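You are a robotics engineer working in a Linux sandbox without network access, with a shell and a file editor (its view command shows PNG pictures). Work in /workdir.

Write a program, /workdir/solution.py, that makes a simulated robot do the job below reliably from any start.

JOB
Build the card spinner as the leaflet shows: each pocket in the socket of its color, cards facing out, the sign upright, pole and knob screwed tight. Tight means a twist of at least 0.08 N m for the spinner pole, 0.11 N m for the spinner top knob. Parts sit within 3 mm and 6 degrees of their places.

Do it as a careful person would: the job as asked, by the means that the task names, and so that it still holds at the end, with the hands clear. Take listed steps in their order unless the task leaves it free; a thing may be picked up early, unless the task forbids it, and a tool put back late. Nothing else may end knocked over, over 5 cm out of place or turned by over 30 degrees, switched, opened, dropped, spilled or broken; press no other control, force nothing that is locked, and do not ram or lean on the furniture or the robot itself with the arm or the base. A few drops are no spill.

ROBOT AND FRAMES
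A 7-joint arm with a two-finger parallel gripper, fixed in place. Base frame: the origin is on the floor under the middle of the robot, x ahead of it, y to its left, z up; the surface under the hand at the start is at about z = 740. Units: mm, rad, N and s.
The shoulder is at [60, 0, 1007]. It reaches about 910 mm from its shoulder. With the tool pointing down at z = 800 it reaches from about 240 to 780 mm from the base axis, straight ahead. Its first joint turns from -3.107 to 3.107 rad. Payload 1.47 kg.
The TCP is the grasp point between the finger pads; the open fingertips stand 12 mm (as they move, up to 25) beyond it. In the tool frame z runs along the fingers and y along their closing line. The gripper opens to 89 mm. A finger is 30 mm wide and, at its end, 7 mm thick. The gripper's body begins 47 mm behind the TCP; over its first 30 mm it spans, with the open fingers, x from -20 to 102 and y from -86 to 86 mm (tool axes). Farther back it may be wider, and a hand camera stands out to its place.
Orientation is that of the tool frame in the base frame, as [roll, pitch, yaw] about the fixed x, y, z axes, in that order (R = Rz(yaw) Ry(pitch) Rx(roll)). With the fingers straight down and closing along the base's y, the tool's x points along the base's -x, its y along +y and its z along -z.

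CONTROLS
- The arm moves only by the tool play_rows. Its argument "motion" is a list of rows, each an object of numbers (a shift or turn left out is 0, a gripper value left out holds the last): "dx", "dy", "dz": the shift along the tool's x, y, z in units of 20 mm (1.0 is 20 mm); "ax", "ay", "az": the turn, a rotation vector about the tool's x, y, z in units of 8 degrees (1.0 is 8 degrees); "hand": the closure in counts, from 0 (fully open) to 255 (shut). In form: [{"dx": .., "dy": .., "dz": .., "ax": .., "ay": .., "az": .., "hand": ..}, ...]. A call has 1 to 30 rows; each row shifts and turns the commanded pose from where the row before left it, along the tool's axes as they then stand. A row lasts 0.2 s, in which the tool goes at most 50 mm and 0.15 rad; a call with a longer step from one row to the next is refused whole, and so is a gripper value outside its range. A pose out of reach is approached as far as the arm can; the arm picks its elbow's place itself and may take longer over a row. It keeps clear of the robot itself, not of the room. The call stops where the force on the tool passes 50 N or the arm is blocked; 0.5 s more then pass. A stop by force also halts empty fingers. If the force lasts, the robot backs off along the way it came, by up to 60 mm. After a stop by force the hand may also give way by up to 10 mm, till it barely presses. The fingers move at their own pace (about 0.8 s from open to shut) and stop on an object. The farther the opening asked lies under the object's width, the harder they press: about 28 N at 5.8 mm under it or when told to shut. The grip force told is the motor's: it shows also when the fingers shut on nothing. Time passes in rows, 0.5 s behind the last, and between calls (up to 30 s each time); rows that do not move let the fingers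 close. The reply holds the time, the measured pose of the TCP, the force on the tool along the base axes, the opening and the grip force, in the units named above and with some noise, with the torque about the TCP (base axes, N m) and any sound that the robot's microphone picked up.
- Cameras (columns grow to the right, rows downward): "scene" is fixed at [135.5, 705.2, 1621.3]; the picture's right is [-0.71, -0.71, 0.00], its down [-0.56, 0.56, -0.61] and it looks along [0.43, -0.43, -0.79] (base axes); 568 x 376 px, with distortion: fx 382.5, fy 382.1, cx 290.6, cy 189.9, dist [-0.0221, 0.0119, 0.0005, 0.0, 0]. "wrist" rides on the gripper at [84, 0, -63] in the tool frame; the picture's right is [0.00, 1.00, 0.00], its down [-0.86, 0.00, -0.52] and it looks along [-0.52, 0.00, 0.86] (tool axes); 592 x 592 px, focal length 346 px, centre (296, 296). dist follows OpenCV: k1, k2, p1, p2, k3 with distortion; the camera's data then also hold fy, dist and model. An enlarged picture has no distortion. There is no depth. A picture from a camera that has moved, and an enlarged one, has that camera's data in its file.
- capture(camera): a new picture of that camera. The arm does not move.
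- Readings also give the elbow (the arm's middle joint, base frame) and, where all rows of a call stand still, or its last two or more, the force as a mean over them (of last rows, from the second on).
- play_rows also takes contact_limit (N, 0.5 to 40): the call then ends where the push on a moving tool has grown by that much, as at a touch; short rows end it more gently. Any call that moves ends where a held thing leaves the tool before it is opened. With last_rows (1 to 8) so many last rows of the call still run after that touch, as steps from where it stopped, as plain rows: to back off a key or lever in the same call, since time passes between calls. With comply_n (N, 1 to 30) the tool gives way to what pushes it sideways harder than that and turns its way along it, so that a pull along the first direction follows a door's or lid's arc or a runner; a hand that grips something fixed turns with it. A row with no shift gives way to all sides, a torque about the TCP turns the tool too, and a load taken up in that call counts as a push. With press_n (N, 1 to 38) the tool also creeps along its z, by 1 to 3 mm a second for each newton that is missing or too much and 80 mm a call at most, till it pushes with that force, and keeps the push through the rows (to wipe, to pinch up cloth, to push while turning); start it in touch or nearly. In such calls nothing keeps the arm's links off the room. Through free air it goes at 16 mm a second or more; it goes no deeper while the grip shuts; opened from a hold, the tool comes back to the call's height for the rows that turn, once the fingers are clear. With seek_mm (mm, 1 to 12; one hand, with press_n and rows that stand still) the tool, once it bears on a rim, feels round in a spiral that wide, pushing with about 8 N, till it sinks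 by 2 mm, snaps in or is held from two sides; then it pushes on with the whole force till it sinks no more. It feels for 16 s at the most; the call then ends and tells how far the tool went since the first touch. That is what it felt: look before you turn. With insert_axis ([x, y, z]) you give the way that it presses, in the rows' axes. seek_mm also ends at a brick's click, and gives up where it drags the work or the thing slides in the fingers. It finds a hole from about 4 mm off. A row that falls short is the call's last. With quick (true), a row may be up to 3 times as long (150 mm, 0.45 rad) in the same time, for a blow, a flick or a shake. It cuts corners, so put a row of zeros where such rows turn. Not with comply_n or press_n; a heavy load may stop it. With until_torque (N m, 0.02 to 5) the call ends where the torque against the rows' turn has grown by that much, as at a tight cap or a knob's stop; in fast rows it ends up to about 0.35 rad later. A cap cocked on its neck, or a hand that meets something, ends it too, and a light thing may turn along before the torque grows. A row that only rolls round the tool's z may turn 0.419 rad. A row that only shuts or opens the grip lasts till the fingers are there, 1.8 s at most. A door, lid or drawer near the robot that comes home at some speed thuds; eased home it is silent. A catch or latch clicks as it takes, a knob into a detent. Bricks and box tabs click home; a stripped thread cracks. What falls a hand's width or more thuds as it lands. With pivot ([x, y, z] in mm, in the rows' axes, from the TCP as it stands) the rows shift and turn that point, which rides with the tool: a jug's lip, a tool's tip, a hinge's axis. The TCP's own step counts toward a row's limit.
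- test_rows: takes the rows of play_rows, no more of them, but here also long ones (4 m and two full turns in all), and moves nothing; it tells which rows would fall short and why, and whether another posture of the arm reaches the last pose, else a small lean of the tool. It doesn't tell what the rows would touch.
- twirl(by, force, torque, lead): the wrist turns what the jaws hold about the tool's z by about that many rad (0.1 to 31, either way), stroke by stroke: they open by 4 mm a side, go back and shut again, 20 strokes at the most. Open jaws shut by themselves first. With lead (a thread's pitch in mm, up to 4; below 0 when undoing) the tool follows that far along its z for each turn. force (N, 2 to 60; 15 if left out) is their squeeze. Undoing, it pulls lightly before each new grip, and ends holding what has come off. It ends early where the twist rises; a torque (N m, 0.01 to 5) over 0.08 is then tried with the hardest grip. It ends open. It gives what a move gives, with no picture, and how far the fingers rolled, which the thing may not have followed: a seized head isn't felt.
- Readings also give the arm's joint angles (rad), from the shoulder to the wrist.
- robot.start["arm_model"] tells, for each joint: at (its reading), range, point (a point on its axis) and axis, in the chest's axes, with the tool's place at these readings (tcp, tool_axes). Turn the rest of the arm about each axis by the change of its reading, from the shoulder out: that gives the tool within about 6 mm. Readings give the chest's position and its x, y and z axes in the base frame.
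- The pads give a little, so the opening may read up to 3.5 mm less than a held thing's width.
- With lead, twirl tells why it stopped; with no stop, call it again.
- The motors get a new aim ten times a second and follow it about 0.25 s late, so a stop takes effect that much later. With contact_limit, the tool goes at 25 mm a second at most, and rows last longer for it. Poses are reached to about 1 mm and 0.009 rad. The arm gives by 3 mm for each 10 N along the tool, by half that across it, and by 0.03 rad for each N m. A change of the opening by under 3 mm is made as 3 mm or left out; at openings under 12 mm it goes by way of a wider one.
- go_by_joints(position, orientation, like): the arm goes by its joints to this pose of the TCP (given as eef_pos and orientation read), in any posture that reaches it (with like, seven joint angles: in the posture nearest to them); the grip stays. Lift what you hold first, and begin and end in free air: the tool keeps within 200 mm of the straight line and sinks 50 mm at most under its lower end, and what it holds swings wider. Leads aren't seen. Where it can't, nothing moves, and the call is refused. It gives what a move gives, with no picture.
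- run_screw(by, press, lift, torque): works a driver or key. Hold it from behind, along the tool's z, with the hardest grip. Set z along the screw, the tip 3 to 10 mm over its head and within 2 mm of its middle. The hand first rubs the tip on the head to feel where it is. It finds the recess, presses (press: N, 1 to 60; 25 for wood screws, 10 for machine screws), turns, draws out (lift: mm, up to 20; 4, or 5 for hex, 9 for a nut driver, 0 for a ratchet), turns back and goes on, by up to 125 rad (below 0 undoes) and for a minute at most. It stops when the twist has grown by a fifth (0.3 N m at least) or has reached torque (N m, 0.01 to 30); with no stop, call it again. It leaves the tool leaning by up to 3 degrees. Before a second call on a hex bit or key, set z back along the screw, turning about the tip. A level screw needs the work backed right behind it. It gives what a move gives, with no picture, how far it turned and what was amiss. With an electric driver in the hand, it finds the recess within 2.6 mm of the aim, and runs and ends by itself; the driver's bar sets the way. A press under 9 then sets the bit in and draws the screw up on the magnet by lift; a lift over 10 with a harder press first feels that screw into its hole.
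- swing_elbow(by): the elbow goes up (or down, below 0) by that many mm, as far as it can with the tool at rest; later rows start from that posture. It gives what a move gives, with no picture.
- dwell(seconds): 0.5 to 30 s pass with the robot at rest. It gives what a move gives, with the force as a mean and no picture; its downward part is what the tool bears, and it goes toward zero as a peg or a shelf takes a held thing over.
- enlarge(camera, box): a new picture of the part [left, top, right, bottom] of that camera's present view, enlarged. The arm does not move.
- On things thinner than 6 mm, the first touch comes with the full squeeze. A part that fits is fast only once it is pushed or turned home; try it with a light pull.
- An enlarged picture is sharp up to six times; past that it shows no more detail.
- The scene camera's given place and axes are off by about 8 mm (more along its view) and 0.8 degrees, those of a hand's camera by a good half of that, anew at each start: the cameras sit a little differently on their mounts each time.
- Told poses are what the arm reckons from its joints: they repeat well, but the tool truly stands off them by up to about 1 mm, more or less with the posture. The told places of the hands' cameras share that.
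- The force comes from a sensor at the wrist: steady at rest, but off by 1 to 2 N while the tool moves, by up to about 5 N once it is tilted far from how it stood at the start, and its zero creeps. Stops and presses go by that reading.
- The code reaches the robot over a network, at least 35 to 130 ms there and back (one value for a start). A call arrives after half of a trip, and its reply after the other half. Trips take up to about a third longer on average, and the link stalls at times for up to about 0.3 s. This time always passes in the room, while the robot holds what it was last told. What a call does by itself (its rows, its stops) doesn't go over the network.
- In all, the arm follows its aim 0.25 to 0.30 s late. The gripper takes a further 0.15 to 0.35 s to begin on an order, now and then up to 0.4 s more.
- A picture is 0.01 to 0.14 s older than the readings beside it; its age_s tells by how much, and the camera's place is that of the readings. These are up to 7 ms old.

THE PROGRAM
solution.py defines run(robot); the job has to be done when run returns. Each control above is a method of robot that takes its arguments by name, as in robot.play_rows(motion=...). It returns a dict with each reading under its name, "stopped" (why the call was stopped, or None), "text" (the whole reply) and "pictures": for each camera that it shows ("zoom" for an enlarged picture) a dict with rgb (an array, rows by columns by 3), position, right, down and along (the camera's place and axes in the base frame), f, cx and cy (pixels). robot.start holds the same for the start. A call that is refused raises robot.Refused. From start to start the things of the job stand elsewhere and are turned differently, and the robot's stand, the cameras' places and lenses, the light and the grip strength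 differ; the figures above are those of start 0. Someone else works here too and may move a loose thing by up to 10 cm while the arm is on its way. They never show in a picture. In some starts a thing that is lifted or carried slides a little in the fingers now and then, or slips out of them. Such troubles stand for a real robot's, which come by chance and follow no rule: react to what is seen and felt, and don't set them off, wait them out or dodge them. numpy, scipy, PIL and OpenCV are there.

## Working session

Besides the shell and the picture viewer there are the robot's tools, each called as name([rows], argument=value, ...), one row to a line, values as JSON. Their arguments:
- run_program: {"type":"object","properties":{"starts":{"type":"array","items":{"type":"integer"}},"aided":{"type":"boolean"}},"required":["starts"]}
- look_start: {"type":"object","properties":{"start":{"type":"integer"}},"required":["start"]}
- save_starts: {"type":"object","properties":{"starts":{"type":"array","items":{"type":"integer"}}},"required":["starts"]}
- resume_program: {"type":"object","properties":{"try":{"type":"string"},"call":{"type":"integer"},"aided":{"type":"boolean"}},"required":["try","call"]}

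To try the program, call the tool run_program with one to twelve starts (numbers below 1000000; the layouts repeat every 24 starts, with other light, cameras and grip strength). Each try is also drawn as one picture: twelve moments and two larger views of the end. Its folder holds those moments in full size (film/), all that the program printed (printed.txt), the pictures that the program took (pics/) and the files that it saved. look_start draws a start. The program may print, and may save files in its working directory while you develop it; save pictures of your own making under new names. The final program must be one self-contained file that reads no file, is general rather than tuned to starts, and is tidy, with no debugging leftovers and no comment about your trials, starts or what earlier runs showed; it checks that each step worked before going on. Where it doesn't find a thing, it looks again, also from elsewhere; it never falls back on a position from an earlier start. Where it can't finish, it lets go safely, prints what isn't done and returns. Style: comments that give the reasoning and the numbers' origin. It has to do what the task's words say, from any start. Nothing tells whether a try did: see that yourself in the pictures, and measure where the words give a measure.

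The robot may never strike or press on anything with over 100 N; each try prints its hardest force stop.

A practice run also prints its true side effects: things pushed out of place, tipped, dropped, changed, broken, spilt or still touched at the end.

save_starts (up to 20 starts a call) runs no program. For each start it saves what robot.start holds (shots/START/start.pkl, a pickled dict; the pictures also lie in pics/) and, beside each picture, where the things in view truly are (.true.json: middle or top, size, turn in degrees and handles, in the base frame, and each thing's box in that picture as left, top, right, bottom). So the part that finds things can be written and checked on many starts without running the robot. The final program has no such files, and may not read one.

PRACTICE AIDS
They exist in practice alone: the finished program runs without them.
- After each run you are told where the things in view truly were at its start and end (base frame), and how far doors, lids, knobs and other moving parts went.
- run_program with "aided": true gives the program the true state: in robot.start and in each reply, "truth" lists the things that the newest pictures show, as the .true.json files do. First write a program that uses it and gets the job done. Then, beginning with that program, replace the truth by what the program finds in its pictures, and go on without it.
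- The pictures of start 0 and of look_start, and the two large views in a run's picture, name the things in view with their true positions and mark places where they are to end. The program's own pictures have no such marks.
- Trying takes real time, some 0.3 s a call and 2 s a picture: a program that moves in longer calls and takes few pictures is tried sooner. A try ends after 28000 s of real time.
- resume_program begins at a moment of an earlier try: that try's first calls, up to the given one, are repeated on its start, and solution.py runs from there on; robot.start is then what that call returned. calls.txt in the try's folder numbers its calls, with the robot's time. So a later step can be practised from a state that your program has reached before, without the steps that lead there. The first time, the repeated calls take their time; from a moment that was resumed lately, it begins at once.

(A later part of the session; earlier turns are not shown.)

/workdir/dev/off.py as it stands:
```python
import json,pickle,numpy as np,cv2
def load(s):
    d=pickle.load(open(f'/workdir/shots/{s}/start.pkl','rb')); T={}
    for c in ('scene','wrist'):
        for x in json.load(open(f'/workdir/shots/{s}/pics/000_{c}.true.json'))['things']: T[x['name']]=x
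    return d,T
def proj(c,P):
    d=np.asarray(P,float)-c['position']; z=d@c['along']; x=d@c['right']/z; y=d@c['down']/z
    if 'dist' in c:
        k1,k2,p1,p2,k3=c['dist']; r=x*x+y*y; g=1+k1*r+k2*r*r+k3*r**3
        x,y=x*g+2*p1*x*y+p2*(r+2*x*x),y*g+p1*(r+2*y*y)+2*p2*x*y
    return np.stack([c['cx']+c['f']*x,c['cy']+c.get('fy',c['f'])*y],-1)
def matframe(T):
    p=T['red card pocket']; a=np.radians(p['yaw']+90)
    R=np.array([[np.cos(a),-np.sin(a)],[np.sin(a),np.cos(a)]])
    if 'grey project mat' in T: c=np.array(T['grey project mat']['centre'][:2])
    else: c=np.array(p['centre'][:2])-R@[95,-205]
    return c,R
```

run_program(starts=[0])

```text
start 0: the program ran to its end; ended at 86 s after 82 calls; force stops 0; side effects: none; picture: runs/005_start0/film.png
truly, at the start (base frame, mm): spinner foot middle [612.0, 297.0, 783.0], turned -16.0 degrees; bearing ring middle [467.0, 129.0, 754.0], turned 180.0 degrees; spinner turntable middle [644.0, 594.0, 758.0], turned 9.0 degrees; brass collar middle [572.0, 421.0, 754.0], turned -29.0 degrees; red card pocket middle [672.0, 84.0, 791.0], turned -89.0 degrees; yellow card pocket middle [561.0, 137.0, 791.0], turned -89.0 degrees; green card pocket middle [675.0, -31.0, 791.0], turned -89.0 degrees; blue card pocket middle [563.0, 22.0, 791.0], turned -89.0 degrees; sign plate middle [422.0, 561.0, 753.0], turned -75.0 degrees; sign drum middle [448.0, 319.0, 766.0], turned 66.0 degrees; spinner pole middle [470.0, -40.0, 824.0], turned -89.0 degrees; spinner top knob middle [596.0, -105.0, 763.0], turned -18.0 degrees; pole peg holder middle [470.0, -40.0, 760.0], turned -89.0 degrees; grey project mat middle [573.0, 287.0, 744.0], turned -89.0 degrees
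truly, at the end (base frame, mm): spinner foot middle [612.0, 297.0, 783.0], turned -16.0 degrees; bearing ring middle [467.0, 129.0, 754.0], turned 180.0 degrees; spinner turntable middle [644.0, 594.0, 758.0], turned 9.0 degrees; brass collar middle [572.0, 421.0, 754.0], turned -29.0 degrees; red card pocket middle [672.0, 84.0, 791.0], turned -89.0 degrees; yellow card pocket middle [561.0, 137.0, 791.0], turned -89.0 degrees; blue card pocket middle [563.0, 22.0, 791.0], turned -89.0 degrees; sign plate middle [422.0, 561.0, 753.0], turned -75.0 degrees; sign drum middle [448.0, 319.0, 766.0], turned 66.0 degrees; spinner pole middle [470.0, -40.0, 824.0], turned -89.0 degrees; grey project mat middle [573.0, 287.0, 744.0], turned -89.0 degrees; pole peg holder middle [470.0, -40.0, 760.0], turned -89.0 degrees; card spinner leaflet middle [917.0, 255.0, 873.0], turned -91.0 degrees
e tool changed by as much as was asked; the commanded pose now lies on the row's line, as far along as the tool got
     elbow [166.9, 109.1, 1262.1]
time: 76.7
eef_pos: [480.1, 219.4, 774.0]
orientation: [3.138, -0.003, 0.74]
contact_force: [-0.1, -0.7, 1.0]
wrist_torque: [0.06, 0.06, 0.0]
opening: 14.1
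finger_force: 0.1
joint angles: [0.946, 0.375, -0.457, 2.225, 0.291, 0.592, -0.466]
elbow: [166.9, 109.1, 1262.1]
joints allow a turn about the tool's z of: [4.014, -3.491]
chest position: [0.0, 0.2, 1007.0]
chest axes: [[1.0, 0.0, 0.0], [0.0, 1.0, 0.0], [0.0, 0.0, 1.0]]
stopped in row 8: the force on the tool changed by as much as was asked; the commanded pose now lies on the row's line, as far along as the tool got
still [0.1 0.1 0. ] [ 0.001 -0.001 -0.   ] [0.2, -0.2, 0.5] 77.9
move [480. 220. 900.] err [0. 0. 0.] [ 0.001 -0.004 -0.   ] q [ 1.     0.101 -0.527  2.14   0.061  0.908 -0.304] F [-0.2, -0.3, -0.1] None [] 79.1
     elbow [123.1, 49.1, 1293.9]
hand 255 0.0 22.1 80.5
move [480. 220. 785.] err [ 1.   0.1 -0.2] [-0.001  0.004  0.002] q [ 0.96   0.354 -0.476  2.217  0.274  0.623 -0.456] F [0.2, 0.0, 0.3] None [] 81.8
     elbow [163.1, 105.1, 1266.0]
move [480. 220. 755.] err [ 0.3 -0.1 18.1] [-0.001  0.004  0.002] q [ 0.946  0.38  -0.457  2.22   0.293  0.595 -0.469] F [-0.9, -0.7, 1.3] stopped in row 8: the force on the tool changed by as much as was asked; the commanded pose now lies on the row's line, as far along as the tool got [] 84.0
   TEXT time: 84.0 stopped in row 8: the force on the tool changed by as much as was asked; the commanded pose now lies on the row's line, as far along as the tool got
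     elbow [168.0, 109.9, 1260.9]
time: 84.0
eef_pos: [480.3, 219.9, 773.1]
orientation: [3.14, 0.0, 0.742]
contact_force: [-0.9, -0.7, 1.3]
wrist_torque: [0.06, -0.05, 0.0]
opening: 0.0
finger_force: 22.1
joint angles: [0.946, 0.38, -0.457, 2.22, 0.293, 0.595, -0.469]
elbow: [168.0, 109.9, 1260.9]
joints allow a turn about the tool's z of: [4.014, -3.491]
chest position: [0.0, 0.2, 1007.0]
chest axes: [[1.0, 0.0, 0.0], [0.0, 1.0, 0.0], [0.0, 0.0, 1.0]]
stopped in row 8: the force on the tool changed by as much as was asked; the commanded pose now lies on the row's line, as far along as the tool got
still [0.  0.1 0.1] [ 0.001 -0.001 -0.   ] [-0.5, -0.4, 0.7] 85.2
move [480. 220. 900.] err [-0.2  0.3  0.4] [ 0.003 -0.006  0.002] q [ 1.     0.101 -0.527  2.138  0.063  0.911 -0.305] F [-0.3, 0.0, 0.1] None [] 86.4
     elbow [122.8, 48.9, 1294.0]
```

```bash
cd /workdir; grep -v -E "^(chest|orientation|wrist_t|finger_f|joints allow|contact_f|time:|   TEXT|stopped in|joint ang|elbow:)" runs/005_start0/printed.txt | sed 's/the force on the tool changed.*got//' | cut -c1-190 | paste -sd' ' | sed 's/ \(move\|still\|hand\)/\n\1/g' | sed 's/  */ /g' | head -75
```

```text
eef_pos: [389.1, 97.8, 1069.9] opening: 88.8 out of reach, approached as far as the arm can: row 1
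move [ 480. 250. 1000.] err [0.6 0.3 1.2] [-0.001 0.001 -0.002] q [ 0.621 0.049 -0.087 1.885 0.005 1.211 -2.609] F [-0.2, 0.1, 0.1] None [] 3.1 elbow [117.0, 35.0, 1297.0]
still [0.5 0.4 0.5] [ 0. -0.001 -0.002] [0.0, -0.2, 0.3] 3.9
still [0.5 0.4 0.6] [ 0. -0.001 -0.002] [-0.2, -0.2, 0.2] 5.1
move [480. 250. 900.] err [0.6 0.8 0.4] [ 0.001 0.003 -0.005] q [ 0.632 0.143 -0.099 2.07 0.021 0.934 -1.815] F [-0.3, -0.1, 0.2] None [] 6.9 elbow [137.9, 51.0, 1289.9]
still [ 0.9 -0.1 0.9] [ 0.001 0.003 -0.002] [-0.1, -0.1, 0.2] 7.7
still [ 0.9 -0.1 0.8] [ 0.001 0.003 -0.002] [-0.2, -0.1, 0.2] 8.9 eef_pos: [480.9, 250.0, 900.9] opening: 88.8 out of reach, approached as far as the arm can: row 1
move [481.2 250. 900.9] err [-0.3 -0.1 0. ] [0. 0. 0.] q [ 0.63 0.14 -0.099 2.07 0.021 0.934 -1.82 ] F [-0.1, -0.1, 0.1] None [] 10.6 elbow [138.0, 51.1, 1290.0]
move [481.5 250. 900.9] err [-0.6 0. 0. ] [0. 0. 0.] q [ 0.63 0.14 -0.099 2.07 0.021 0.934 -1.82 ] F [-0.2, -0.1, 0.2] None [] 11.4 elbow [138.0, 51.1, 1290.0]
move [481.5 250.3 900.9] err [-0.2 0.3 -0.3] [0. 0. 0.] q [ 0.632 0.143 -0.099 2.066 0.021 0.935 -1.819] F [-0.2, -0.1, 0.3] None [] 12.2 elbow [139.1, 51.0, 1289.1]
move [481.5 249.7 900.9] err [-0.6 0.4 -0.3] [0. 0. 0.] q [ 0.63 0.14 -0.099 2.07 0.021 0.934 -1.82 ] F [-0.1, -0.2, 0.3] None [] 13.1 elbow [138.2, 50.0, 1290.0]
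move [481.5 249.7 901.4] err [-0.6 0.4 -0.9] [0. 0. 0.] q [ 0.63 0.141 -0.099 2.07 0.021 0.934 -1.82 ] F [-0.2, -0.2, 0.3] None [] 13.9 elbow [138.0, 51.0, 1290.0]
move [480.5 249.7 901.4] err [ 0.4 0.4 -0.9] [0. 0. 0.] q [ 0.63 0.141 -0.099 2.07 0.021 0.934 -1.82 ] F [-0.3, -0.1, 0.5] None [] 14.7 elbow [138.0, 51.0, 1290.0]
move [482.5 251.7 901.4] err [-0.4 -0.3 -0.9] [0. 0. 0.] q [ 0.632 0.147 -0.098 2.063 0.021 0.935 -1.819] F [0.0, -0.3, 0.3] None [] 15.5 elbow [139.1, 52.0, 1288.9]
move [480. 250. 900.] err [-0.9 0.3 -0.2] [-0.005 -0.002 -0.002] q [ 0.635 0.136 -0.098 2.079 0.009 0.927 -1.808] F [0.0, -0.2, 0.1] None [] 16.3 elbow [137.0, 49.8, 1289.9]
still [-0.8 0.3 -0.2] [-0.005 -0.002 -0.002] [-0.1, -0.2, 0.1] 17.3
move [480. 250. 900.] err [ 0.1 0.6 -0.5] [-0.005 -0.003 -0.001] q [ 0.668 0.14 -0.133 2.075 0.014 0.927 -1.012] F [-0.2, -0.1, -0.2] None [] 19.2 elbow [136.9, 51.9, 1290.0]
still [ 0.1 0.6 -0.6] [-0.005 -0.003 0.001] [-0.1, -0.1, -0.1] 20.2
move [480. 250. 900.] err [ 0.1 -0.3 -0.4] [-0.004 -0.004 0.002] q [ 0.7 0.14 -0.168 2.079 0.023 0.925 -0.223] F [0.1, -0.3, 0.1] None [] 22.1 elbow [136.1, 52.1, 1290.0]
still [-0.1 -0.1 -0.5] [-0.004 -0.004 0.005] [0.0, -0.4, -0.1] 23.1
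move [480. 250. 900.] err [-0.2 -0.2 -0.4] [-0.004 -0.007 -0.003] q [ 0.737 0.138 -0.204 2.08 0.026 0.923 0.581] F [-0.1, -0.1, 0.2] None [] 25.0 elbow [135.0, 53.1, 1290.1]
still [-0.1 -0.3 -0.5] [-0.004 -0.005 -0.001] [0.0, -0.2, 0.3] 26.0
move [480. 250. 900.] err [-0.7 -0.2 -0.4] [-0.001 -0.006 0.001] q [ 0.773 0.138 -0.241 2.082 0.035 0.922 1.37 ] F [0.0, -0.4, 0.4] None [] 27.9 elbow [134.0, 54.0, 1290.1]
still [-0.3 0. -0.6] [-0.001 -0.006 0.004] [0.1, -0.4, 0.3] 28.9
move [480. 250. 900.] err [ 0.2 0. -0.3] [-0.005 -0.006 -0.002] q [ 0.81 0.141 -0.281 2.079 0.042 0.923 2.168] F [-0.1, 0.0, 0.4] None [] 30.8 elbow [133.0, 56.1, 1290.2]
still [ 0.3 -0.1 -0.4] [-0.005 -0.007 0.002] [0.0, 0.0, 0.4] 31.8 taken
move [480. 250. 900.] err [-0.9 0.2 -0.1] [-0.002 -0.006 0.004] q [ 1.105 -0.08 -0.56 2.536 0.286 0.187 -0.48 ] F [0.0, -0.1, 0.4] None [] 36.1 elbow [93.9, 6.1, 1303.0]
still [-0.5 -0.2 -0.5] [-0.002 -0.006 0.002] [0.0, 0.0, 0.3] 37.1
move [480. 250. 900.] err [-0.3 -0.6 0. ] [ 0.002 -0.01 -0.001] q [ 0.962 0.482 -0.483 1.623 0.117 1.47 -0.288] F [-0.4, -0.5, 0.5] None [] 39.2 elbow [181.0, 130.9, 1245.0]
still [-0.8 -0.5 -0.5] [ 0.001 -0.009 0.001] [-0.3, -0.3, 0.5] 40.2
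move [480. 220. 900.] err [-0.5 0.2 -0.5] [ 0.001 -0.006 -0.002] q [ 0.998 0.103 -0.525 2.14 0.063 0.909 -0.304] F [-0.4, -0.2, 0.5] None [] 41.5 elbow [123.0, 49.0, 1293.9]
hand 0 88.8 0.1 42.3
move [480. 220. 785.] err [ 0.5 -0.7 -0.8] [ 0. -0.003 -0.004] q [ 0.958 0.353 -0.473 2.222 0.272 0.62 -0.452] F [0.2, -0.6, 0.6] None [] 43.6 elbow [163.0, 105.1, 1266.0]
move [480. 220. 755.] err [ 0.5 -0.8 6.3] [ 0.002 -0.004 -0.004] q [ 0.927 0.408 -0.435 2.224 0.316 0.564 -0.485] F [-0.6, -0.4, 0.6] stopped in row 14: [] 47.0 elbow [174.0, 114.9, 1257.0] eef_pos: [480.5, 219.2, 761.3] opening: 88.8
still [0. 0. 0.] [0. 0. 0.] [-0.4, -0.4, 0.3] 48.2
move [480. 220. 900.] err [-0.1 0.9 0.4] [-0.001 -0.002 0.001] q [ 0.993 0.103 -0.518 2.136 0.061 0.911 -0.3 ] F [-0.3, 0.4, 0.0] None [] 49.6 elbow [123.1, 48.9, 1294.1]
hand 60 68.1 0.1 50.8
move [480. 220. 785.] err [ 0.3 0.5 -0.1] [ 0. -0. 0.001] q [ 0.956 0.351 -0.469 2.222 0.269 0.618 -0.447] F [-0.2, -0.2, 0.7] None [] 52.2 elbow [163.1, 103.9, 1266.1]
move [480. 220. 755.] err [-0.1 0.6 13.2] [ 0. -0. 0.001] q [ 0.935 0.391 -0.442 2.224 0.3 0.578 -0.469] F [-0.6, -0.1, 0.7] stopped in row 11: [] 54.9 elbow [169.9, 112.0, 1259.9] eef_pos: [479.9, 220.6, 768.2] opening: 68.1
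still [0. 0.1 0. ] [ 0.001 -0.001 0. ] [-0.5, -0.2, 0.6] 56.1
move [480. 220. 900.] err [-0.1 0.4 -0.4] [ 0.001 -0.004 -0.001] q [ 0.993 0.101 -0.518 2.142 0.061 0.904 -0.3 ] F [-0.4, -0.2, 0.4] None [] 57.3 elbow [122.9, 48.0, 1293.9]
hand 120 46.8 0.1 58.7
move [480. 220. 785.] err [-0.3 0.1 0.4] [-0.001 0.001 0.001] q [ 0.962 0.349 -0.475 2.222 0.269 0.623 -0.449] F [0.1, -0.1, 0.9] None [] 60.1 elbow [162.0, 103.9, 1265.9]
move [480. 220. 755.] err [-0.3 -0.4 17.3] [-0.003 0.003 0.001] q [ 0.942 0.382 -0.454 2.222 0.293 0.592 -0.468] F [-0.6, -0.7, 1.0] stopped in row 9: [] 62.4 elbow [168.2, 109.8, 1260.8] eef_pos: [479.7, 219.6, 772.3] opening: 46.8
still [0.2 0. 0. ] [-0. -0.003 -0. ] [-0.4, -0.2, 0.7] 63.6
move [480. 220. 900.] err [-0.5 0.3 -0.3] [ 0.001 -0.004 0.002] q [ 0.998 0.103 -0.524 2.138 0.061 0.911 -0.302] F [0.0, -0.4, 0.3] None [] 64.8 elbow [123.1, 48.9, 1294.2]
hand 180 26.1 0.0 66.2
move [480. 220. 785.] err [ 0.2 1. -0.4] [ 0.001 -0.001 -0. ] q [ 0.956 0.353 -0.469 2.218 0.269 0.62 -0.449] F [-0.5, 0.0, 0.4] None [] 67.5 elbow [162.9, 105.2, 1266.0]
move [480. 220. 755.] err [-0.3 1. 18.9] [-0. -0.003 -0. ] q [ 0.944 0.377 -0.452 2.222 0.288 0.593 -0.461] F [-0.5, -0.4, 1.0] stopped in row 7: [] 69.6 elbow [168.1, 110.1, 1262.1] eef_pos: [479.7, 221.0, 773.9] opening: 26.1
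still [0. 0. 0.] [ 0.001 -0.001 0. ] [-0.4, -0.4, 0.8] 70.8
move [480. 220. 900.] err [-0.4 -0.3 0.4] [ 0.002 -0.002 0. ] q [ 0.995 0.099 -0.522 2.14 0.059 0.909 -0.302] F [-0.1, -0.1, 0.0] None [] 72.0 elbow [123.0, 48.0, 1294.1]
hand 215 14.1 0.0 73.2
move [480. 220. 785.] err [ 0.7 -0.8 0. ] [ 0.001 -0.001 0. ] q [ 0.958 0.351 -0.475 2.222 0.271 0.618 -0.454] F [-0.5, -0.3, 0.1] None [] 74.6 elbow [163.0, 104.9, 1265.9]
move [480. 220. 755.] err [ 0.1 -0.6 19. ] [ 0.001 -0.001 0. ] q [ 0.946 0.375 -0.457 2.225 0.291 0.592 -0.466] F [-0.1, -0.7, 1.0] stopped in row 8: [] 76.7 elbow [166.9, 109.1, 1262.1] eef_pos: [480.1, 219.4, 774.0] opening: 14.1
still [0.1 0.1 0. ] [ 0.001 -0.001 -0. ] [0.2, -0.2, 0.5] 77.9
move [480. 220. 900.] err [0. 0. 0.] [ 0.001 -0.004 -0. ] q [ 1. 0.101 -0.527 2.14 0.061 0.908 -0.304] F [-0.2, -0.3, -0.1] None [] 79.1 elbow [123.1, 49.1, 1293.9]
hand 255 0.0 22.1 80.5
move [480. 220. 785.] err [ 1. 0.1 -0.2] [-0.001 0.004 0.002] q [ 0.96 0.354 -0.476 2.217 0.274 0.623 -0.456] F [0.2, 0.0, 0.3] None [] 81.8 elbow [163.1, 105.1, 1266.0]
move [480. 220. 755.] err [ 0.3 -0.1 18.1] [-0.001 0.004 0.002] q [ 0.946 0.38 -0.457 2.22 0.293 0.595 -0.469] F [-0.9, -0.7, 1.3] stopped in row 8: [] 84.0 elbow [168.0, 109.9, 1260.9] eef_pos: [480.3, 219.9, 773.1] opening: 0.0
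still [0. 0.1 0.1] [ 0.001 -0.001 -0. ] [-0.5, -0.4, 0.7] 85.2
move [480. 220. 900.] err [-0.2 0.3 0.4] [ 0.003 -0.006 0.002] q [ 1. 0.101 -0.527 2.138 0.063 0.911 -0.305] F [-0.3, 0.0, 0.1] None [] 86.4 elbow [122.8, 48.9, 1294.0]
```

```bash
cd /workdir; cat > dev/grid0.py <<'E'
import numpy as np,cv2,pickle
from scipy.spatial.transform import Rotation as Rot
from scipy.optimize import least_squares
from scipy import ndimage as ndi
def axes(w):
    M=np.array([w['right'],w['down'],w['along']]).T; u,_,vt=np.linalg.svd(M); return u@vt
def ridges(w):
    g=w['rgb'].astype(np.float32); gray=np.log(g.mean(2)+5)
    s=1.2
    xx=ndi.gaussian_filter(gray,s,order=(0,2)); yy=ndi.gaussian_filter(gray,s,order=(2,0)); xy=ndi.gaussian_filter(gray,s,order=(1,1))
    gx=ndi.gaussian_filter(gray,s,order=(0,1)); gy=ndi.gaussian_filter(gray,s,order=(1,0))
    a=.5*np.arctan2(-2*xy,yy-xx); nx,ny=np.cos(a),np.sin(a)
    lam=xx*nx*nx+2*xy*nx*ny+yy*ny*ny; oth=xx+yy-lam
    t=-(gx*nx+gy*ny)/np.minimum(lam,-1e-6)
    rng=ndi.maximum_filter(gray,9)-ndi.minimum_filter(gray,9)
    ok=(lam<-.005)&(abs(t*nx)<=.5)&(abs(t*ny)<=.5)&(abs(oth)<.3*-lam)&(rng<.35)
    ok[:5]=ok[-5:]=False; ok[:,:5]=ok[:,-5:]=False
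    v,u=np.nonzero(ok); n=np.stack([nx[ok],ny[ok]],1)
    return np.stack([u,v],1)+.5+n*t[ok][:,None],n
def plane(uv,w,C,M,z,f=None):
    d=np.c_[(uv-[w['cx'],w['cy']])/(f or w['f']),np.ones(len(uv))]@M.T
    k=(z-C[2])/d[:,2]; return C[:2]+d[:,:2]*k[:,None],k
def gridpose(w,z=748.7,freef=False):
    uv,n=ridges(w); C=np.array(w['position']); M=axes(w)
    P,k=plane(uv,w,C,M,z); Q,_=plane(uv+n[:,::-1]*[1,-1],w,C,M,z)
    ok=(k>0)&(k<330); uv,P,Q,k=uv[ok],P[ok],Q[ok],k[ok]
    th=np.arctan2(*(Q-P).T[::-1]); a=np.angle(np.exp(4j*th).sum())/4
    for it in range(3):
        d=(th-a+np.pi/4)%(np.pi/2)-np.pi/4; a+=np.median(d[abs(d)<.15])
    ok=abs(d)<.15; uv,P,th,k=uv[ok],P[ok],th[ok],k[ok]
    fam=(np.abs(np.cos(th-a))>.7).astype(int)
    N=np.array([[np.cos(a),np.sin(a)],[-np.sin(a),np.cos(a)]])
    c=((P-C[:2])*N[fam]).sum(1)
    ph=np.array([np.angle(np.exp(2j*np.pi*c[fam==i]/25).sum())*25/2/np.pi for i in (0,1)])
    o=C[:2]+ph@N
    def res(x):
        P,k=plane(uv,w,C+x[:3],Rot.from_rotvec(x[3:6]).as_matrix()@M,z,w['f']*(1+x[6]) if freef else None)
        c=((P-o)*N[fam]).sum(1); return np.r_[((c+12.5)%25-12.5)*w['f']/k,x[6]*.01]
    x=np.zeros(7)
    for sc in (3,1,.3): x=least_squares(res,x,loss='cauchy',f_scale=sc,x_scale=[1,1,1,.004,.004,.004,.004]).x
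    r=res(x)[:-1]
    return dict(C=C+x[:3],M=Rot.from_rotvec(x[3:6]).as_matrix()@M,o=o,a=a,n=len(r),inl=(abs(r)<.5).mean(),med=np.median(abs(r)),df=x[6],x=x,uv=uv[abs(r)<.5],fam=fam[abs(r)<.5])
if __name__=='__main__':
    np.set_printoptions(precision=3,suppress=True,linewidth=150)
    L=pickle.load(open('/workdir/runs/005_start0/log.pkl','rb'))
    G=[]
    for l in L:
        w=l['w']; g=gridpose(w,freef=True); g2=gridpose(w); G.append(g2)
        print(l['tag'],g['n'],round(g['inl'],2),round(g['med'],2),'df %.4f'%g['df'],'told',l['R'].T@(w['position']-l['p']),Rot.from_matrix(l['R'].T@axes(w)).as_rotvec(),'up',l['R'].T[2],g2['x'][2])
    a0=G[0]['a']
    def res(x,idx):
        out=[]
        for i in idx:
            l,g=L[i],G[i]; w=l['w']; M=axes(w)
            C=w['position']+M@x[:3]; M=M@Rot.from_rotvec(x[3:6]).as_matrix()
            P,k=plane(g['uv'],w,C,M,748.7+x[9]); a=a0+x[8]
            N=np.array([[np.cos(a),np.sin(a)],[-np.sin(a),np.cos(a)]])
            c=((P-G[0]['o']-x[6:8])*N[g['fam']]).sum(1); out.append((c+12.5)%25-12.5)
        return out
    for idx in (range(6),range(8),(0,2,4),(1,3,5),range(len(L))):
        x=np.zeros(10)
        for sc in (3,.5): x=least_squares(lambda x:np.r_[np.concatenate(res(x,idx)),x[9]*(100 if 6 not in idx else 0)],x,loss='cauchy',f_scale=sc,x_scale='jac').x
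        print(x[:3],np.degrees(x[3:6]),x[6:],[np.round([r[G[i]['fam']==0].mean(),r[G[i]['fam']==1].mean(),r.std()],2).tolist() for i,r in zip(idx,res(x,idx))])
E
python3 dev/grid0.py
```

```text
yaw 8259 0.84 0.09 df 0.0007 told [ 83.877   1.65  -61.923] [-0.427 -0.427  1.529] up [ 0.002 -0.005 -1.   ] 11.803992519864472
yaw 6267 0.8 0.14 df 0.0017 told [ 83.761   1.587 -62.114] [-0.427 -0.426  1.528] up [ 0.003 -0.005 -1.   ] 11.871211163433486
yaw 8102 0.85 0.08 df 0.0006 told [ 84.048   1.717 -61.991] [-0.426 -0.425  1.529] up [ 0.004 -0.004 -1.   ] 12.071391803389805
yaw 7373 0.86 0.09 df 0.0005 told [ 83.856   1.9   -62.175] [-0.425 -0.424  1.53 ] up [ 0.005 -0.004 -1.   ] 12.11958797951908
yaw 7921 0.85 0.08 df -0.0009 told [ 83.917   1.403 -62.187] [-0.426 -0.425  1.529] up [ 0.006 -0.001 -1.   ] 12.211122132580895
yaw 6288 0.83 0.12 df 0.0025 told [ 83.93    1.616 -61.979] [-0.427 -0.426  1.529] up [ 0.007 -0.005 -1.   ] 12.040969952264572
tilt 11676 1.0 0.0 df 1401.6918 told [ 84.332   1.479 -62.022] [-0.428 -0.425  1.529] up [ 0.358  0.323 -0.876] 15.40649850200911
tilt 6001 0.85 0.09 df 0.0000 told [ 84.064   1.612 -62.23 ] [-0.425 -0.425  1.53 ] up [-0.279 -0.262 -0.924] 7.16210650103676
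fing 8295 0.85 0.08 df 0.0009 told [ 83.933   1.771 -61.843] [-0.426 -0.425  1.528] up [ 0.005 -0.001 -1.   ] 12.209229048716903
fing 8105 0.85 0.08 df 0.0008 told [ 83.914   1.861 -61.575] [-0.427 -0.426  1.529] up [ 0.006  0.001 -1.   ] 12.33493357908171
fing 7900 0.86 0.07 df 0.0005 told [ 83.825   1.613 -62.161] [-0.426 -0.425  1.528] up [ 0.002 -0.005 -1.   ] 11.904613492478923
fing 7919 0.86 0.08 df 0.0010 told [ 84.121   1.65  -61.858] [-0.427 -0.426  1.528] up [ 0.005  0.    -1.   ] 11.998867703940247
fing 8064 0.86 0.08 df 0.0007 told [ 83.983   1.873 -62.275] [-0.427 -0.425  1.529] up [ 0.006  0.001 -1.   ] 12.056928247047143
fing 8142 0.86 0.08 df 0.0010 told [ 84.254   2.007 -61.905] [-0.428 -0.425  1.529] up [ 0.008  0.002 -1.   ] 12.062787422811232
[  2.105  -2.865 -15.767] [ 0.253 -1.877  3.432] [-4.306  6.129 -0.068 -0.   ] [[0.06, -0.06, 0.14], [-0.12, 0.03, 0.16], [0.1, 0.09, 0.1], [-0.05, -0.09, 0.11], [-0.0, 0.0, 0.1], [-0.0, 0.03, 0.14]]
[ -4.921  -2.728 -16.015] [ 0.242  0.319 -0.222] [-8.967  1.894  0.007  0.347] [[0.11, -0.08, 0.16], [-0.1, -0.07, 0.15], [0.07, 0.0, 0.11], [-0.15, -0.15, 0.11], [-0.01, -0.01, 0.13], [-0.0, 0.01, 0.14], [0.03, 0.06, 0.12], [0.02, 0.2, 0.14]]
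[ -1.642  -2.903 -15.805] [ 0.258 -0.704  1.473] [-6.782  3.909 -0.028 -0.   ] [[0.02, -0.05, 0.14], [0.04, 0.06, 0.1], [-0.05, -0.02, 0.11]]
[29.943 11.694 -6.964] [ 0.248 -7.551 12.89 ] [18.397  0.475 -0.26  -0.   ] [[-0.06, 0.17, 0.21], [-0.07, -0.17, 0.14], [0.18, 0.06, 0.16]]
[ -5.013  -2.604 -16.038] [ 0.264  0.337 -0.245] [-8.973  1.865  0.007  0.354] [[0.08, -0.09, 0.16], [-0.15, -0.07, 0.15], [0.01, 0.02, 0.1], [-0.18, -0.13, 0.11], [-0.02, 0.01, 0.14], [0.0, 0.02, 0.15], [0.02, 0.04, 0.13], [-0.05, 0.24, 0.18], [0.03, 0.09, 0.11], [-0.11, 0.05, 0.15], [-0.09, -0.1, 0.1], [0.07, 0.02, 0.09], [0.15, -0.07, 0.14], [0.17, -0.02, 0.13]]
```

```bash
cd /workdir; cat > dev/g1.py <<'E'
from grid0 import *
np.set_printoptions(precision=3,suppress=True,linewidth=150)
L=pickle.load(open('/workdir/runs/005_start0/log.pkl','rb'))
L4=pickle.load(open('/workdir/runs/004_start0/log.pkl','rb'))
L=L+[L4[i] for i in (0,1,2,3,4,9,10,12,13,14,18,21,22)]
G=[gridpose(l['w']) for l in L]
a0=G[0]['a']
def res(x,idx):
    out=[]
    for i in idx:
        l,g=L[i],G[i]; w=l['w']; M=axes(w)
        C=w['position']+M@x[:3]; M=M@Rot.from_rotvec(x[3:6]).as_matrix()
        P,k=plane(g['uv'],w,C,M,748.7+x[9],w['f']*(1+x[12])); a=a0+x[8]
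        N=np.array([[np.cos(a),np.sin(a)],[-np.sin(a),np.cos(a)]])
        fam=g['fam'] if abs(np.sin(g['a']-a0))<.5 else 1-g['fam']
        p=(25+x[10:12])[fam]
        c=((P-G[0]['o']-x[6:8])*N[fam]).sum(1); out.append((c+p/2)%p-p/2)
    return out
x=np.array([-1,-1,-3,0.004,.005,-.004,-7,1.9,.007,0,-1.2,-1.2,0])
best=None
for ox in range(-12,12,3):
  for oy in range(-12,12,3):
    x[6:8]=ox,oy; c=np.abs(np.concatenate(res(x,range(8)))).mean()
    if best is None or c<best[0]: best=c,ox,oy
x[6:8]=best[1:]
for idx in (range(8),range(14),range(len(L))):
    for sc in (3,.5): x=least_squares(lambda x:np.concatenate(res(x,idx)),x,loss='cauchy',f_scale=sc,x_scale='jac').x
    print(x[:3],np.degrees(x[3:6]),x[6:]);print([np.round([r[G[i]['fam']==0].mean(),r[G[i]['fam']==1].mean(),r.std()],2).tolist() for i,r in zip(idx,res(x,idx))])
E
cd dev; python3 g1.py
```

```text
[-4.15   7.216  9.975] [ 0.235  0.322 -0.234] [  4.663 -12.025   0.007  35.53   -5.833  -5.841   0.001]
[[0.01, -0.02, 0.12], [0.0, 0.02, 0.11], [0.12, -0.01, 0.1], [-0.1, -0.24, 0.11], [0.0, 0.03, 0.11], [0.11, 0.03, 0.12], [-0.03, 0.03, 0.09], [-0.1, 0.12, 0.14]]
[ -5.026  -2.686 -16.297] [ 0.25   0.34  -0.248] [-9.001  1.865  0.007  0.287  0.009 -0.     0.001]
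[[0.08, -0.09, 0.16], [-0.16, -0.08, 0.15], [0.01, 0.02, 0.1], [-0.18, -0.13, 0.11], [-0.02, 0.0, 0.14], [-0.01, 0.02, 0.15], [0.02, 0.04, 0.12], [-0.05, 0.23, 0.17], [0.03, 0.09, 0.11], [-0.11, 0.06, 0.15], [-0.09, -0.1, 0.1], [0.07, 0.02, 0.09], [0.15, -0.07, 0.14], [0.17, -0.01, 0.13]]
[ -5.108  -2.923 -16.148] [ 0.224  0.376 -0.36 ] [-9.092  1.717  0.009  0.141 -0.004 -0.016  0.002]
[[0.03, -0.12, 0.17], [-0.19, -0.07, 0.17], [0.02, 0.04, 0.11], [-0.15, -0.12, 0.11], [0.0, -0.01, 0.11], [0.01, -0.03, 0.14], [0.22, -0.05, 0.18], [-0.2, 0.33, 0.29], [-0.03, 0.1, 0.13], [-0.16, 0.06, 0.18], [-0.14, -0.09, 0.1], [0.02, 0.03, 0.09], [0.1, -0.06, 0.13], [0.11, -0.01, 0.12], [-0.06, 0.39, 0.26], [-0.3, -0.38, 0.21], [-0.26, -0.18, 0.31], [0.08, 0.01, 0.16], [0.27, -0.06, 0.25], [0.3, 0.13, 0.2], [0.0, -0.01, 0.13], [0.06, 0.01, 0.13], [-0.21, -0.16, 0.18], [0.65, -0.1, 0.87], [-0.29, 0.28, 0.34], [0.41, -0.15, 0.42], [0.44, -0.16, 0.37]]
```

```bash
cd /workdir; mkdir -p src; cat > src/a_head.py <<'E'
"""Builds the card spinner in the leaflet's order: foot, bearing ring, turntable, brass collar,
pole (screwed), four card pockets, sign plate, sign drum, top knob (screwed).

Units are mm, rad and N. A pose is a pair (position, rotation matrix) in the base frame.
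"""
import itertools

import cv2
import numpy as np
from scipy import ndimage
from scipy.optimize import least_squares
from scipy.spatial.transform import Rotation

UP = np.array([0.0, 0.0, 1.0])


class Setback(Exception):
    """A step went wrong in a way that a new look and a new attempt may mend."""


# ---------------------------------------------------------------- geometry

def unit(v):
    return v / (np.linalg.norm(v, axis=-1, keepdims=True) + 1e-12)


def wrap(angle):
    return (angle + np.pi) % (2 * np.pi) - np.pi


def turn(vector):
    """The rotation matrix of a rotation vector."""
    return cv2.Rodrigues(np.asarray(vector, float))[0]


def turn_of(matrix):
    return Rotation.from_matrix(matrix).as_rotvec()


def about_z(angle):
    return turn([0, 0, angle])


def heading(v):
    return np.arctan2(v[1], v[0])


def angle_between(a, b):
    return np.arccos(np.clip(unit(a) @ unit(b), -1, 1))


def swing(a, b):
    """The least rotation that takes direction a to direction b."""
    axis = np.cross(a, b)
    if np.linalg.norm(axis) < 1e-9:
        axis = np.cross(a, [0.6, 0.8, 0.0])
    return turn(unit(axis) * angle_between(a, b))


def hand_axes(yaw, lean=0.0):
    """Tool axes with a level closing line and the camera on the side of heading yaw.

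    With lean 0 the fingers point straight down; a lean above 0 swings them toward yaw.
    """
    return about_z(yaw) @ np.diag([1.0, -1.0, -1.0]) @ turn([0, lean, 0])

E
cat > src/b_arm.py <<'E'

# ---------------------------------------------------------------- the arm

# Link sizes, from robot.start["arm_model"]. The forearm's roll axis runs 0.2225 rad off the line
# from the elbow to the wrist's centre; the TCP is 247 along and 76 across the tool from that centre.
UPPER_ARM, FOREARM, FOREARM_KINK = 297.7, 351.2, 0.2225
TOOL_ALONG, TOOL_ACROSS = 247.0, 76.0
FULL_OPENING = 89.0


def finger_reach(opening):
    """How far the fingertips stand beyond the TCP: they swing on 55 mm links (felt on the mat)."""
    return 25.3 - 55 + np.sqrt(55 ** 2 - ((opening - 19) / 2) ** 2)


def counts(opening):
    return float(np.clip(255 * (1 - opening / FULL_OPENING), 0, 255))


class Arm:
    """Absolute moves on top of play_rows, with the elbow kept up and away from the side walls."""

    def __init__(self, robot):
        self.robot = robot
        model = robot.start["arm_model"]
        self.shoulder = np.array(robot.start["chest position"]) + model["point"][1]
        self.read(robot.start)
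        self.forget_aim()

    def read(self, reply):
        self.reply = reply
        self.p = np.array(reply["eef_pos"], float)
        self.R = Rotation.from_euler("xyz", reply["orientation"]).as_matrix()
        self.joints = np.array(reply["joint angles"])
        self.force = np.array(reply["contact_force"], float)
        self.opening = reply["opening"]
        return reply

    def forget_aim(self):
        """Rows add to the robot's commanded pose, which a stop sets to about the measured one."""
        self.aim_p, self.aim_R = self.p.copy(), self.R.copy()

    def posture(self, p, R):
        """(stretch from shoulder to wrist, the seven joint angles) with the elbow straight up."""
        z = R[:, 2]
        base = p - TOOL_ALONG * z - self.shoulder
        across = unit(base * [1, 1, 0] - z * (base[:2] @ z[:2]))
        for _ in range(10):
            wrist = base - TOOL_ACROSS * across
            stretch = np.linalg.norm(wrist)
            span = np.clip(stretch, 100, UPPER_ARM + FOREARM - 0.01)
            out, rise = unit(wrist * [1, 1, 0]), np.arcsin(wrist[2] / stretch)
            at_wrist = np.arccos((span ** 2 + FOREARM ** 2 - UPPER_ARM ** 2) / (2 * span * FOREARM))
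            slope = rise - at_wrist - FOREARM_KINK
            forearm = out * np.cos(slope) + UP * np.sin(slope)
            across = unit(forearm - z * (forearm @ z))
        at_shoulder = np.arcsin(np.clip(np.sin(at_wrist) * FOREARM / UPPER_ARM, -1, 1))
        side, bend = np.cross(UP, out), unit(np.cross(forearm, z))
        lift = np.pi / 2 - rise - at_shoulder - 0.177  # the upper arm is kinked by 0.177 rad, too
        return stretch, np.array([
            heading(out), lift, 0.0, np.pi / 2 - slope - lift,
            np.arctan2(np.cross(side, bend) @ forearm, side @ bend), angle_between(forearm, z),
            np.arctan2(np.cross(across, R[:, 0]) @ z, across @ R[:, 0])])

    def reaches(self, p, R, roll=2.85):
        """Whether the pose keeps off full stretch, a straight wrist and the last joint's stops."""
        stretch, q = self.posture(p, R)
        return 250 < stretch < 645 and 0.3 < q[5] < 2.6 and abs(q[4]) < 1.7 and abs(q[6]) < roll

    def line(self, p0, R0, p1, R1, step=40.0):
        """Poses from one to another, turning the way round that the last joint allows."""
        q0, q1 = self.posture(p0, R0)[1], self.posture(p1, R1)[1]
        spin = 0.0
        if np.linalg.norm(turn_of(R1 @ R0.T)) > 0.5:
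            rough = (q1[0] - q0[0]) - (q1[6] - q0[6]) - (q1[4] - q0[4]) * 0.5
            spin = rough + wrap(heading(R1[:, 1]) - heading(R0[:, 1]) - rough)
        rest = turn_of(about_z(-spin) @ R1 @ R0.T)
        # A row may go 50 mm and 0.15 rad; the eased steps are at most 1.3 times their mean.
        steps = max(np.linalg.norm(p1 - p0) / step, np.hypot(spin, np.linalg.norm(rest)) / 0.11)
        t = np.linspace(0, 1, int(np.ceil(1.2 * steps + 1e-6)) + 1)[1:]
        t = t - 0.2 * np.sin(2 * np.pi * t) / (2 * np.pi)
        return [(p0 + k * (p1 - p0), about_z(k * spin) @ turn(k * rest) @ R0) for k in t]

    def play(self, poses, opening=None, **options):
        """Runs through the poses, one row each. Returns why it stopped, or None."""
        for first in range(0, len(poses), 30):
            rows = []
            for p, R in poses[first:first + 30]:
                shift = self.aim_R.T @ (p - self.aim_p) / 20
                twist = turn_of(self.aim_R.T @ R) / np.radians(8)
                rows.append(dict(zip(("dx", "dy", "dz", "ax", "ay", "az"), map(float, (*shift, *twist)))))
                if opening is not None:
                    rows[-1]["hand"] = counts(opening)
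                self.aim_p, self.aim_R = p, R
            reply = self.read(self.robot.play_rows(motion=rows, **options))
            if reply["stopped"] or "press_n" in options or "out of reach" in reply["text"]:
                self.forget_aim()
                return reply["stopped"] or ("out of reach" if "out of reach" in reply["text"] else None)
        return None

    def move(self, p, R=None, step=40.0, **options):
        R = self.aim_R if R is None else R
        return self.play(self.line(self.aim_p, self.aim_R, np.array(p, float), R, step), **options)

    def rest(self, rows=1, **options):
        return self.play([(self.aim_p, self.aim_R)] * rows, **options)

    def set_fingers(self, opening):
        self.rest(opening=opening)

    def settle(self, p, R, within=0.25, tries=8):
        """Nudges the aim till the measured pose is on the spot: the joints have some 0.7 mm of play."""
        for _ in range(tries):
            miss, twist = p - self.p, turn_of(R @ self.R.T)
            if np.linalg.norm(miss[:2]) < within and abs(miss[2]) < 0.8 and np.linalg.norm(twist) < 0.006:
                break
            self.move(self.aim_p + miss, turn(0.7 * twist) @ self.aim_R)

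E
python3 - <<'E'
import sys; sys.path.insert(0,'/workdir/dev')
exec(open('/workdir/src/a_head.py').read()+open('/workdir/src/b_arm.py').read())
from off import *; from kin0 import Kin
np.set_printoptions(precision=3,suppress=True)
d,T=load(0)
class R_: start=d
a=Arm(R_); k=Kin(d)
for q in ([.5,.3,0,1.6,0,1.2,.3],[.2,.9,0,.8,.6,1.4,-2],[-.3,-.3,0,2.4,-.7,.6,2],[.2,1.1,0,.5,.2,.8,-1]):
    p,R,_,_=k.fk(q); print(q,a.posture(p,R))
E
```

```text
[0.5, 0.3, 0, 1.6, 0, 1.2, 0.3] (np.float64(536.4378029119367), array([0.5  , 0.3  , 0.   , 1.599, 0.   , 1.2  , 0.3  ]))
[0.2, 0.9, 0, 0.8, 0.6, 1.4, -2] (np.float64(636.0424346778889), array([ 0.2,  0.9,  0. ,  0.8,  0.6,  1.4, -2. ]))
[-0.3, -0.3, 0, 2.4, -0.7, 0.6, 2] (np.float64(353.41464042984273), array([-0.3, -0.3,  0. ,  2.4, -0.7,  0.6,  2. ]))
[0.2, 1.1, 0, 0.5, 0.2, 0.8, -1] (np.float64(647.9929771068422), array([ 0.2  ,  1.097,  0.   ,  0.506,  0.201,  0.798, -1.001]))
```

```bash
cd /workdir; cat > dev/exp1.py <<'E'
import pickle
np.set_printoptions(precision=2,suppress=True,linewidth=160)
LOG=[]
def run(robot):
    try: run2(robot)
    finally: pickle.dump(LOG,open('log.pkl','wb'))
def run2(robot):
    a=Arm(robot); T={}
    def upd(r):
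        t=r.get('truth',[]); t=t['things'] if isinstance(t,dict) else t
        for x in t: T[x['name']]=x
    upd(robot.start)
    def say(tag):
        r=a.reply; extra=[l for l in r['text'].split('\n') if l.split(':')[0] not in ('time','eef_pos','orientation','contact_force','wrist_torque','opening','finger_force','joint angles','elbow','chest position','chest axes',"joints allow a turn about the tool's z of")]
        print(tag,a.p,'F',a.force,'Tq',r['wrist_torque'],'o',a.opening,r['finger_force'],'t',r['time'],extra if extra else '')
    def pic(tag,c=None,half=40):
        r=robot.capture(camera='wrist'); upd(r); w=r['pictures']['wrist']; e=dict(tag=tag,p=a.p,R=a.R,o=a.opening,w=w,T=dict(T))
        if c is not None:
            d=np.array(c)-w['position']; z=d@w['along']
            u=w['cx']+w['f']*(d@w['right'])/z; v=w['cy']+w['f']*(d@w['down'])/z; h=min(295,max(50,w['f']*half/z))
            u=np.clip(u,h,592-h);v=np.clip(v,h,592-h)
            e['z']=robot.enlarge(camera='wrist',box=[int(u-h),int(v-h),int(u+h),int(v+h)])['pictures']['zoom']
        LOG.append(e)
    def C(n): return np.array(T[n]['centre'])
    def out(p): return heading(p-a.shoulder)
    def travel(p,R,z=980):
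        a.move([*a.aim_p[:2],max(z,a.aim_p[2])]); a.move([*p[:2],max(z,p[2])],R); a.move(p,R)
        print('   q',a.joints,'want',a.posture(p,R)[1],'elbow',a.reply['elbow'])
    def pick(n,width,tipz,R=None,xy=None,z=980):
        c=C(n) if xy is None else xy; R=hand_axes(out(c)) if R is None else R
        g=np.array([*c[:2],tipz])-R[:,2]*finger_reach(width)
        a.set_fingers(min(89,width+16)); travel(g+[0,0,55],R,z); pic('hover '+n,C(n),max(T[n]['size'])*.6+10)
        a.move(g+[0,0,14],R); a.settle(g+[0,0,14],R); a.move(a.aim_p-[0,0,14],step=4,contact_limit=5); say('down')
        a.set_fingers(0); a.rest(2); say('shut '+n); gp=a.p.copy()
        a.move(a.aim_p+[0,0,40],step=15); a.rest(3); say('lift'); pic('held '+n,C(n)+[0,0,40],max(T[n]['size'])*.6+10)
        return gp
    def insert(n,xy,R,z0,z1,width,z=980,let=True):
        p=np.array([*xy[:2],z0]); travel(p+[0,0,30],R,z); pic('above '+n,p-[0,0,20],45); a.move(p,R); a.settle(p,R); say('settled')
        a.move([*a.aim_p[:2],z1-3],step=4,contact_limit=4); say('touch (want %.1f)'%z1)
        if a.p[2]>z1+2.5:
            a.rest(3,press_n=8,seek_mm=3); say('seek')
            a.move([*a.aim_p[:2],z1-3],step=4,contact_limit=4); say('touch')
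        if let:
            a.set_fingers(width+10); say('open'); a.move(a.aim_p+[0,0,60]); pic('placed '+n,[*xy[:2],z1-20],60); print('   true',T[n])
    home=np.array([420,200,1000.]); R=hand_axes(out(home))
    a.move([420,200,1030]); 
    a.read(robot.go_by_joints(position=home.tolist(),orientation=Rotation.from_matrix(R).as_euler('xyz').tolist(),like=a.posture(home,R)[1].tolist())); a.forget_aim(); say('home'); print(a.joints,a.posture(home,R)[1])
    for p,y,l in (([420,200,900],0,0),([420,200,900],2,0),([420,200,900],-2,0),([470,250,900],0,.4),([470,250,900],0,-.4)):
        a.move(p,hand_axes(out(home)+y,l)); pic('cal')
    F=C('spinner foot'); RF=hand_axes(out(F))
    travel(F+[0,0,110],RF,900); pic('foot',F,90); pic('foot',F+[0,0,25],25)
    g=pick('bearing ring',40,750.5,z=900); insert('bearing ring',F,RF,g[2]+74,g[2]+12,40,900)
    g=pick('spinner turntable',26,755.5,z=900); insert('spinner turntable',F,RF,g[2]+74,g[2]+22,26,900)
    g=pick('brass collar',23,750.5,z=900); insert('brass collar',F,RF,g[2]+74,g[2]+41,23,900)
    g=pick('spinner pole',16,820,z=980); insert('spinner pole',F,RF,g[2]+62,g[2]+46,16,let=False)
    for i in range(4):
        a.read(robot.twirl(by=12,force=15,torque=0.1,lead=1.25)); a.forget_aim(); say('twirl'); print(a.joints)
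        pic('twirl',F,90); print(T['spinner pole'],T['spinner foot']['yaw'],T['spinner turntable']['yaw'])
        if 'twist' in a.reply['text'] and 'tight' in a.reply['text']: break
    a.set_fingers(40); a.move(a.aim_p+[0,0,90]); pic('end',F,100)
E
cat src/a_head.py src/b_arm.py dev/exp1.py > solution.py
```

```text
(no output)
```

run_program(starts=[15], aided=true)

```text
start 15: the program ran to its end; ended at 346 s after 200 calls; force stops 0; side effects: none; picture: runs/006_start15/film.png
truly, at the start (base frame, mm): spinner foot middle [571.0, 159.0, 783.0], turned -77.0 degrees; bearing ring middle [412.0, 539.0, 754.0], turned 138.0 degrees; spinner turntable middle [554.0, 441.0, 758.0], turned 80.0 degrees; brass collar middle [395.0, 118.0, 754.0], turned 143.0 degrees; red card pocket middle [605.0, -55.0, 791.0], turned -90.0 degrees; yellow card pocket middle [496.0, 1.0, 791.0], turned -90.0 degrees; green card pocket middle [604.0, -170.0, 791.0], turned -90.0 degrees; blue card pocket middle [495.0, -114.0, 791.0], turned -90.0 degrees; sign plate middle [362.0, 332.0, 753.0], turned -129.0 degrees; sign drum middle [535.0, -232.0, 766.0], turned 79.0 degrees; spinner pole middle [399.0, -173.0, 824.0], turned -90.0 degrees; spinner top knob middle [375.0, 192.0, 763.0], turned -176.0 degrees; grey project mat middle [512.0, 151.0, 744.0], turned -90.0 degrees
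truly, at the end (base frame, mm): spinner foot middle [571.0, 159.0, 783.0], turned -77.0 degrees; spinner turntable middle [571.0, 159.0, 786.0], turned 39.0 degrees; brass collar middle [570.0, 158.0, 801.0], turned 130.0 degrees; red card pocket middle [605.0, -55.0, 791.0], turned -90.0 degrees; yellow card pocket middle [496.0, 1.0, 791.0], turned -90.0 degrees; green card pocket middle [604.0, -170.0, 791.0], turned -90.0 degrees; blue card pocket middle [495.0, -114.0, 791.0], turned -90.0 degrees; sign plate middle [362.0, 332.0, 753.0], turned -129.0 degrees; sign drum middle [535.0, -232.0, 766.0], turned 79.0 degrees; spinner pole middle [571.0, 159.0, 869.0], turned -50.0 degrees; spinner top knob middle [375.0, 192.0, 763.0], turned -176.0 degrees; grey project mat middle [512.0, 151.0, 744.0], turned -90.0 degrees; card spinner leaflet middle [883.0, 147.0, 873.0], turned -89.0 degrees; pole peg holder middle [399.0, -173.0, 760.0], turned -90.0 degrees
tled [571.5 159.  905.9] F [ 0.3 -0.7 -0.3] Tq [0.12, 0.06, 0.01] o 16.1 28.3 t 226.5 
touch (want 891.3) [570.3 159.1 893.9] F [-2.2 -0.2  1.2] Tq [0.17, 0.08, 0.01] o 15.5 28.4 t 228.2 ["stopped in row 6: the force on the tool changed by as much as was asked; the commanded pose now lies on the row's line, as far along as the tool got"]
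seek [570.1 158.8 893.5] F [ 0.2  0.2 -0.1] Tq [0.16, -0.02, 0.0] o 15.5 27.8 t 236.1 ['mean force: [-1.62, -1.37, 7.36]', 'the tool went since the first touch: [-0.3, -0.3, -0.3]', 'stopped in row 3: it sank and bears again, or is held from two sides; the commanded pose is now the measured one']
touch [570.1 158.9 893.5] F [-0.3 -0.1  0.5] Tq [0.11, 0.0, 0.01] o 15.5 28.3 t 237.2 ["stopped in row 2: the force on the tool changed by as much as was asked; the commanded pose now lies on the row's line, as far along as the tool got"]
twirl [569.4 158.4 892. ] F [ 0.  -0.5 -0.1] Tq [0.1, 0.02, 0.01] o 24.5 0.1 t 277.4 ['mean force: [0.07, -0.51, -0.08]', 'fingers rolled: 12.008', 'strokes: 5']
[ 0.48  0.28 -0.19  1.92  0.07  0.93  2.53]
{'name': 'spinner pole', 'centre': [571.0, 159.0, 870.0], 'size': [16.0, 16.0, 125.0], 'yaw': -25.0, 'tilt': 0, 'foot_top_z': [807.0, 933.0]} -77.0 39.0
twirl [569.4 158.6 890.7] F [ 0.3 -0.4 -0.2] Tq [0.07, 0.06, 0.01] o 24.5 0.1 t 320.3 ['mean force: [0.12, -0.52, -0.13]', 'fingers rolled: 6.51', 'strokes: 5', 'stopped: the twist at the wrist rose to the torque asked for']
[ 0.16  0.27  0.15  1.93 -0.05  0.92 -0.18]
{'name': 'spinner pole', 'centre': [571.0, 159.0, 869.0], 'size': [16.0, 16.0, 125.0], 'yaw': -47.0, 'tilt': 0, 'foot_top_z': [806.0, 931.0]} -77.0 39.0
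twirl [569.5 158.6 890.7] F [-0.3 -0.2  0.1] Tq [0.03, -0.03, 0.0] o 24.5 0.0 t 332.4 ['mean force: [-0.16, -0.16, 0.01]', 'fingers rolled: 0.017', 'strokes: 2', 'stopped: the twist at the wrist rose to the torque asked for']
[ 0.17  0.27  0.14  1.93 -0.04  0.92 -0.09]
{'name': 'spinner pole', 'centre': [571.0, 159.0, 869.0], 'size': [16.0, 16.0, 125.0], 'yaw': -50.0, 'tilt': 0, 'foot_top_z': [806.0, 931.0]} -77.0 39.0
twirl [569.6 158.7 890.7] F [-0.1 -0.4  0.1] Tq [0.05, 0.0, 0.0] o 24.5 0.1 t 343.8 ['mean force: [-0.13, -0.29, 0.01]', 'fingers rolled: 0.0', 'strokes: 2', 'stopped: the twist at the wrist rose to the torque asked for']
[ 0.17  0.27  0.14  1.93 -0.04  0.91 -0.08]
{'name': 'spinner pole', 'centre': [571.0, 159.0, 869.0], 'size': [16.0, 16.0, 125.0], 'yaw': -50.0, 'tilt': 0, 'foot_top_z': [806.0, 931.0]} -77.0 39.0
```

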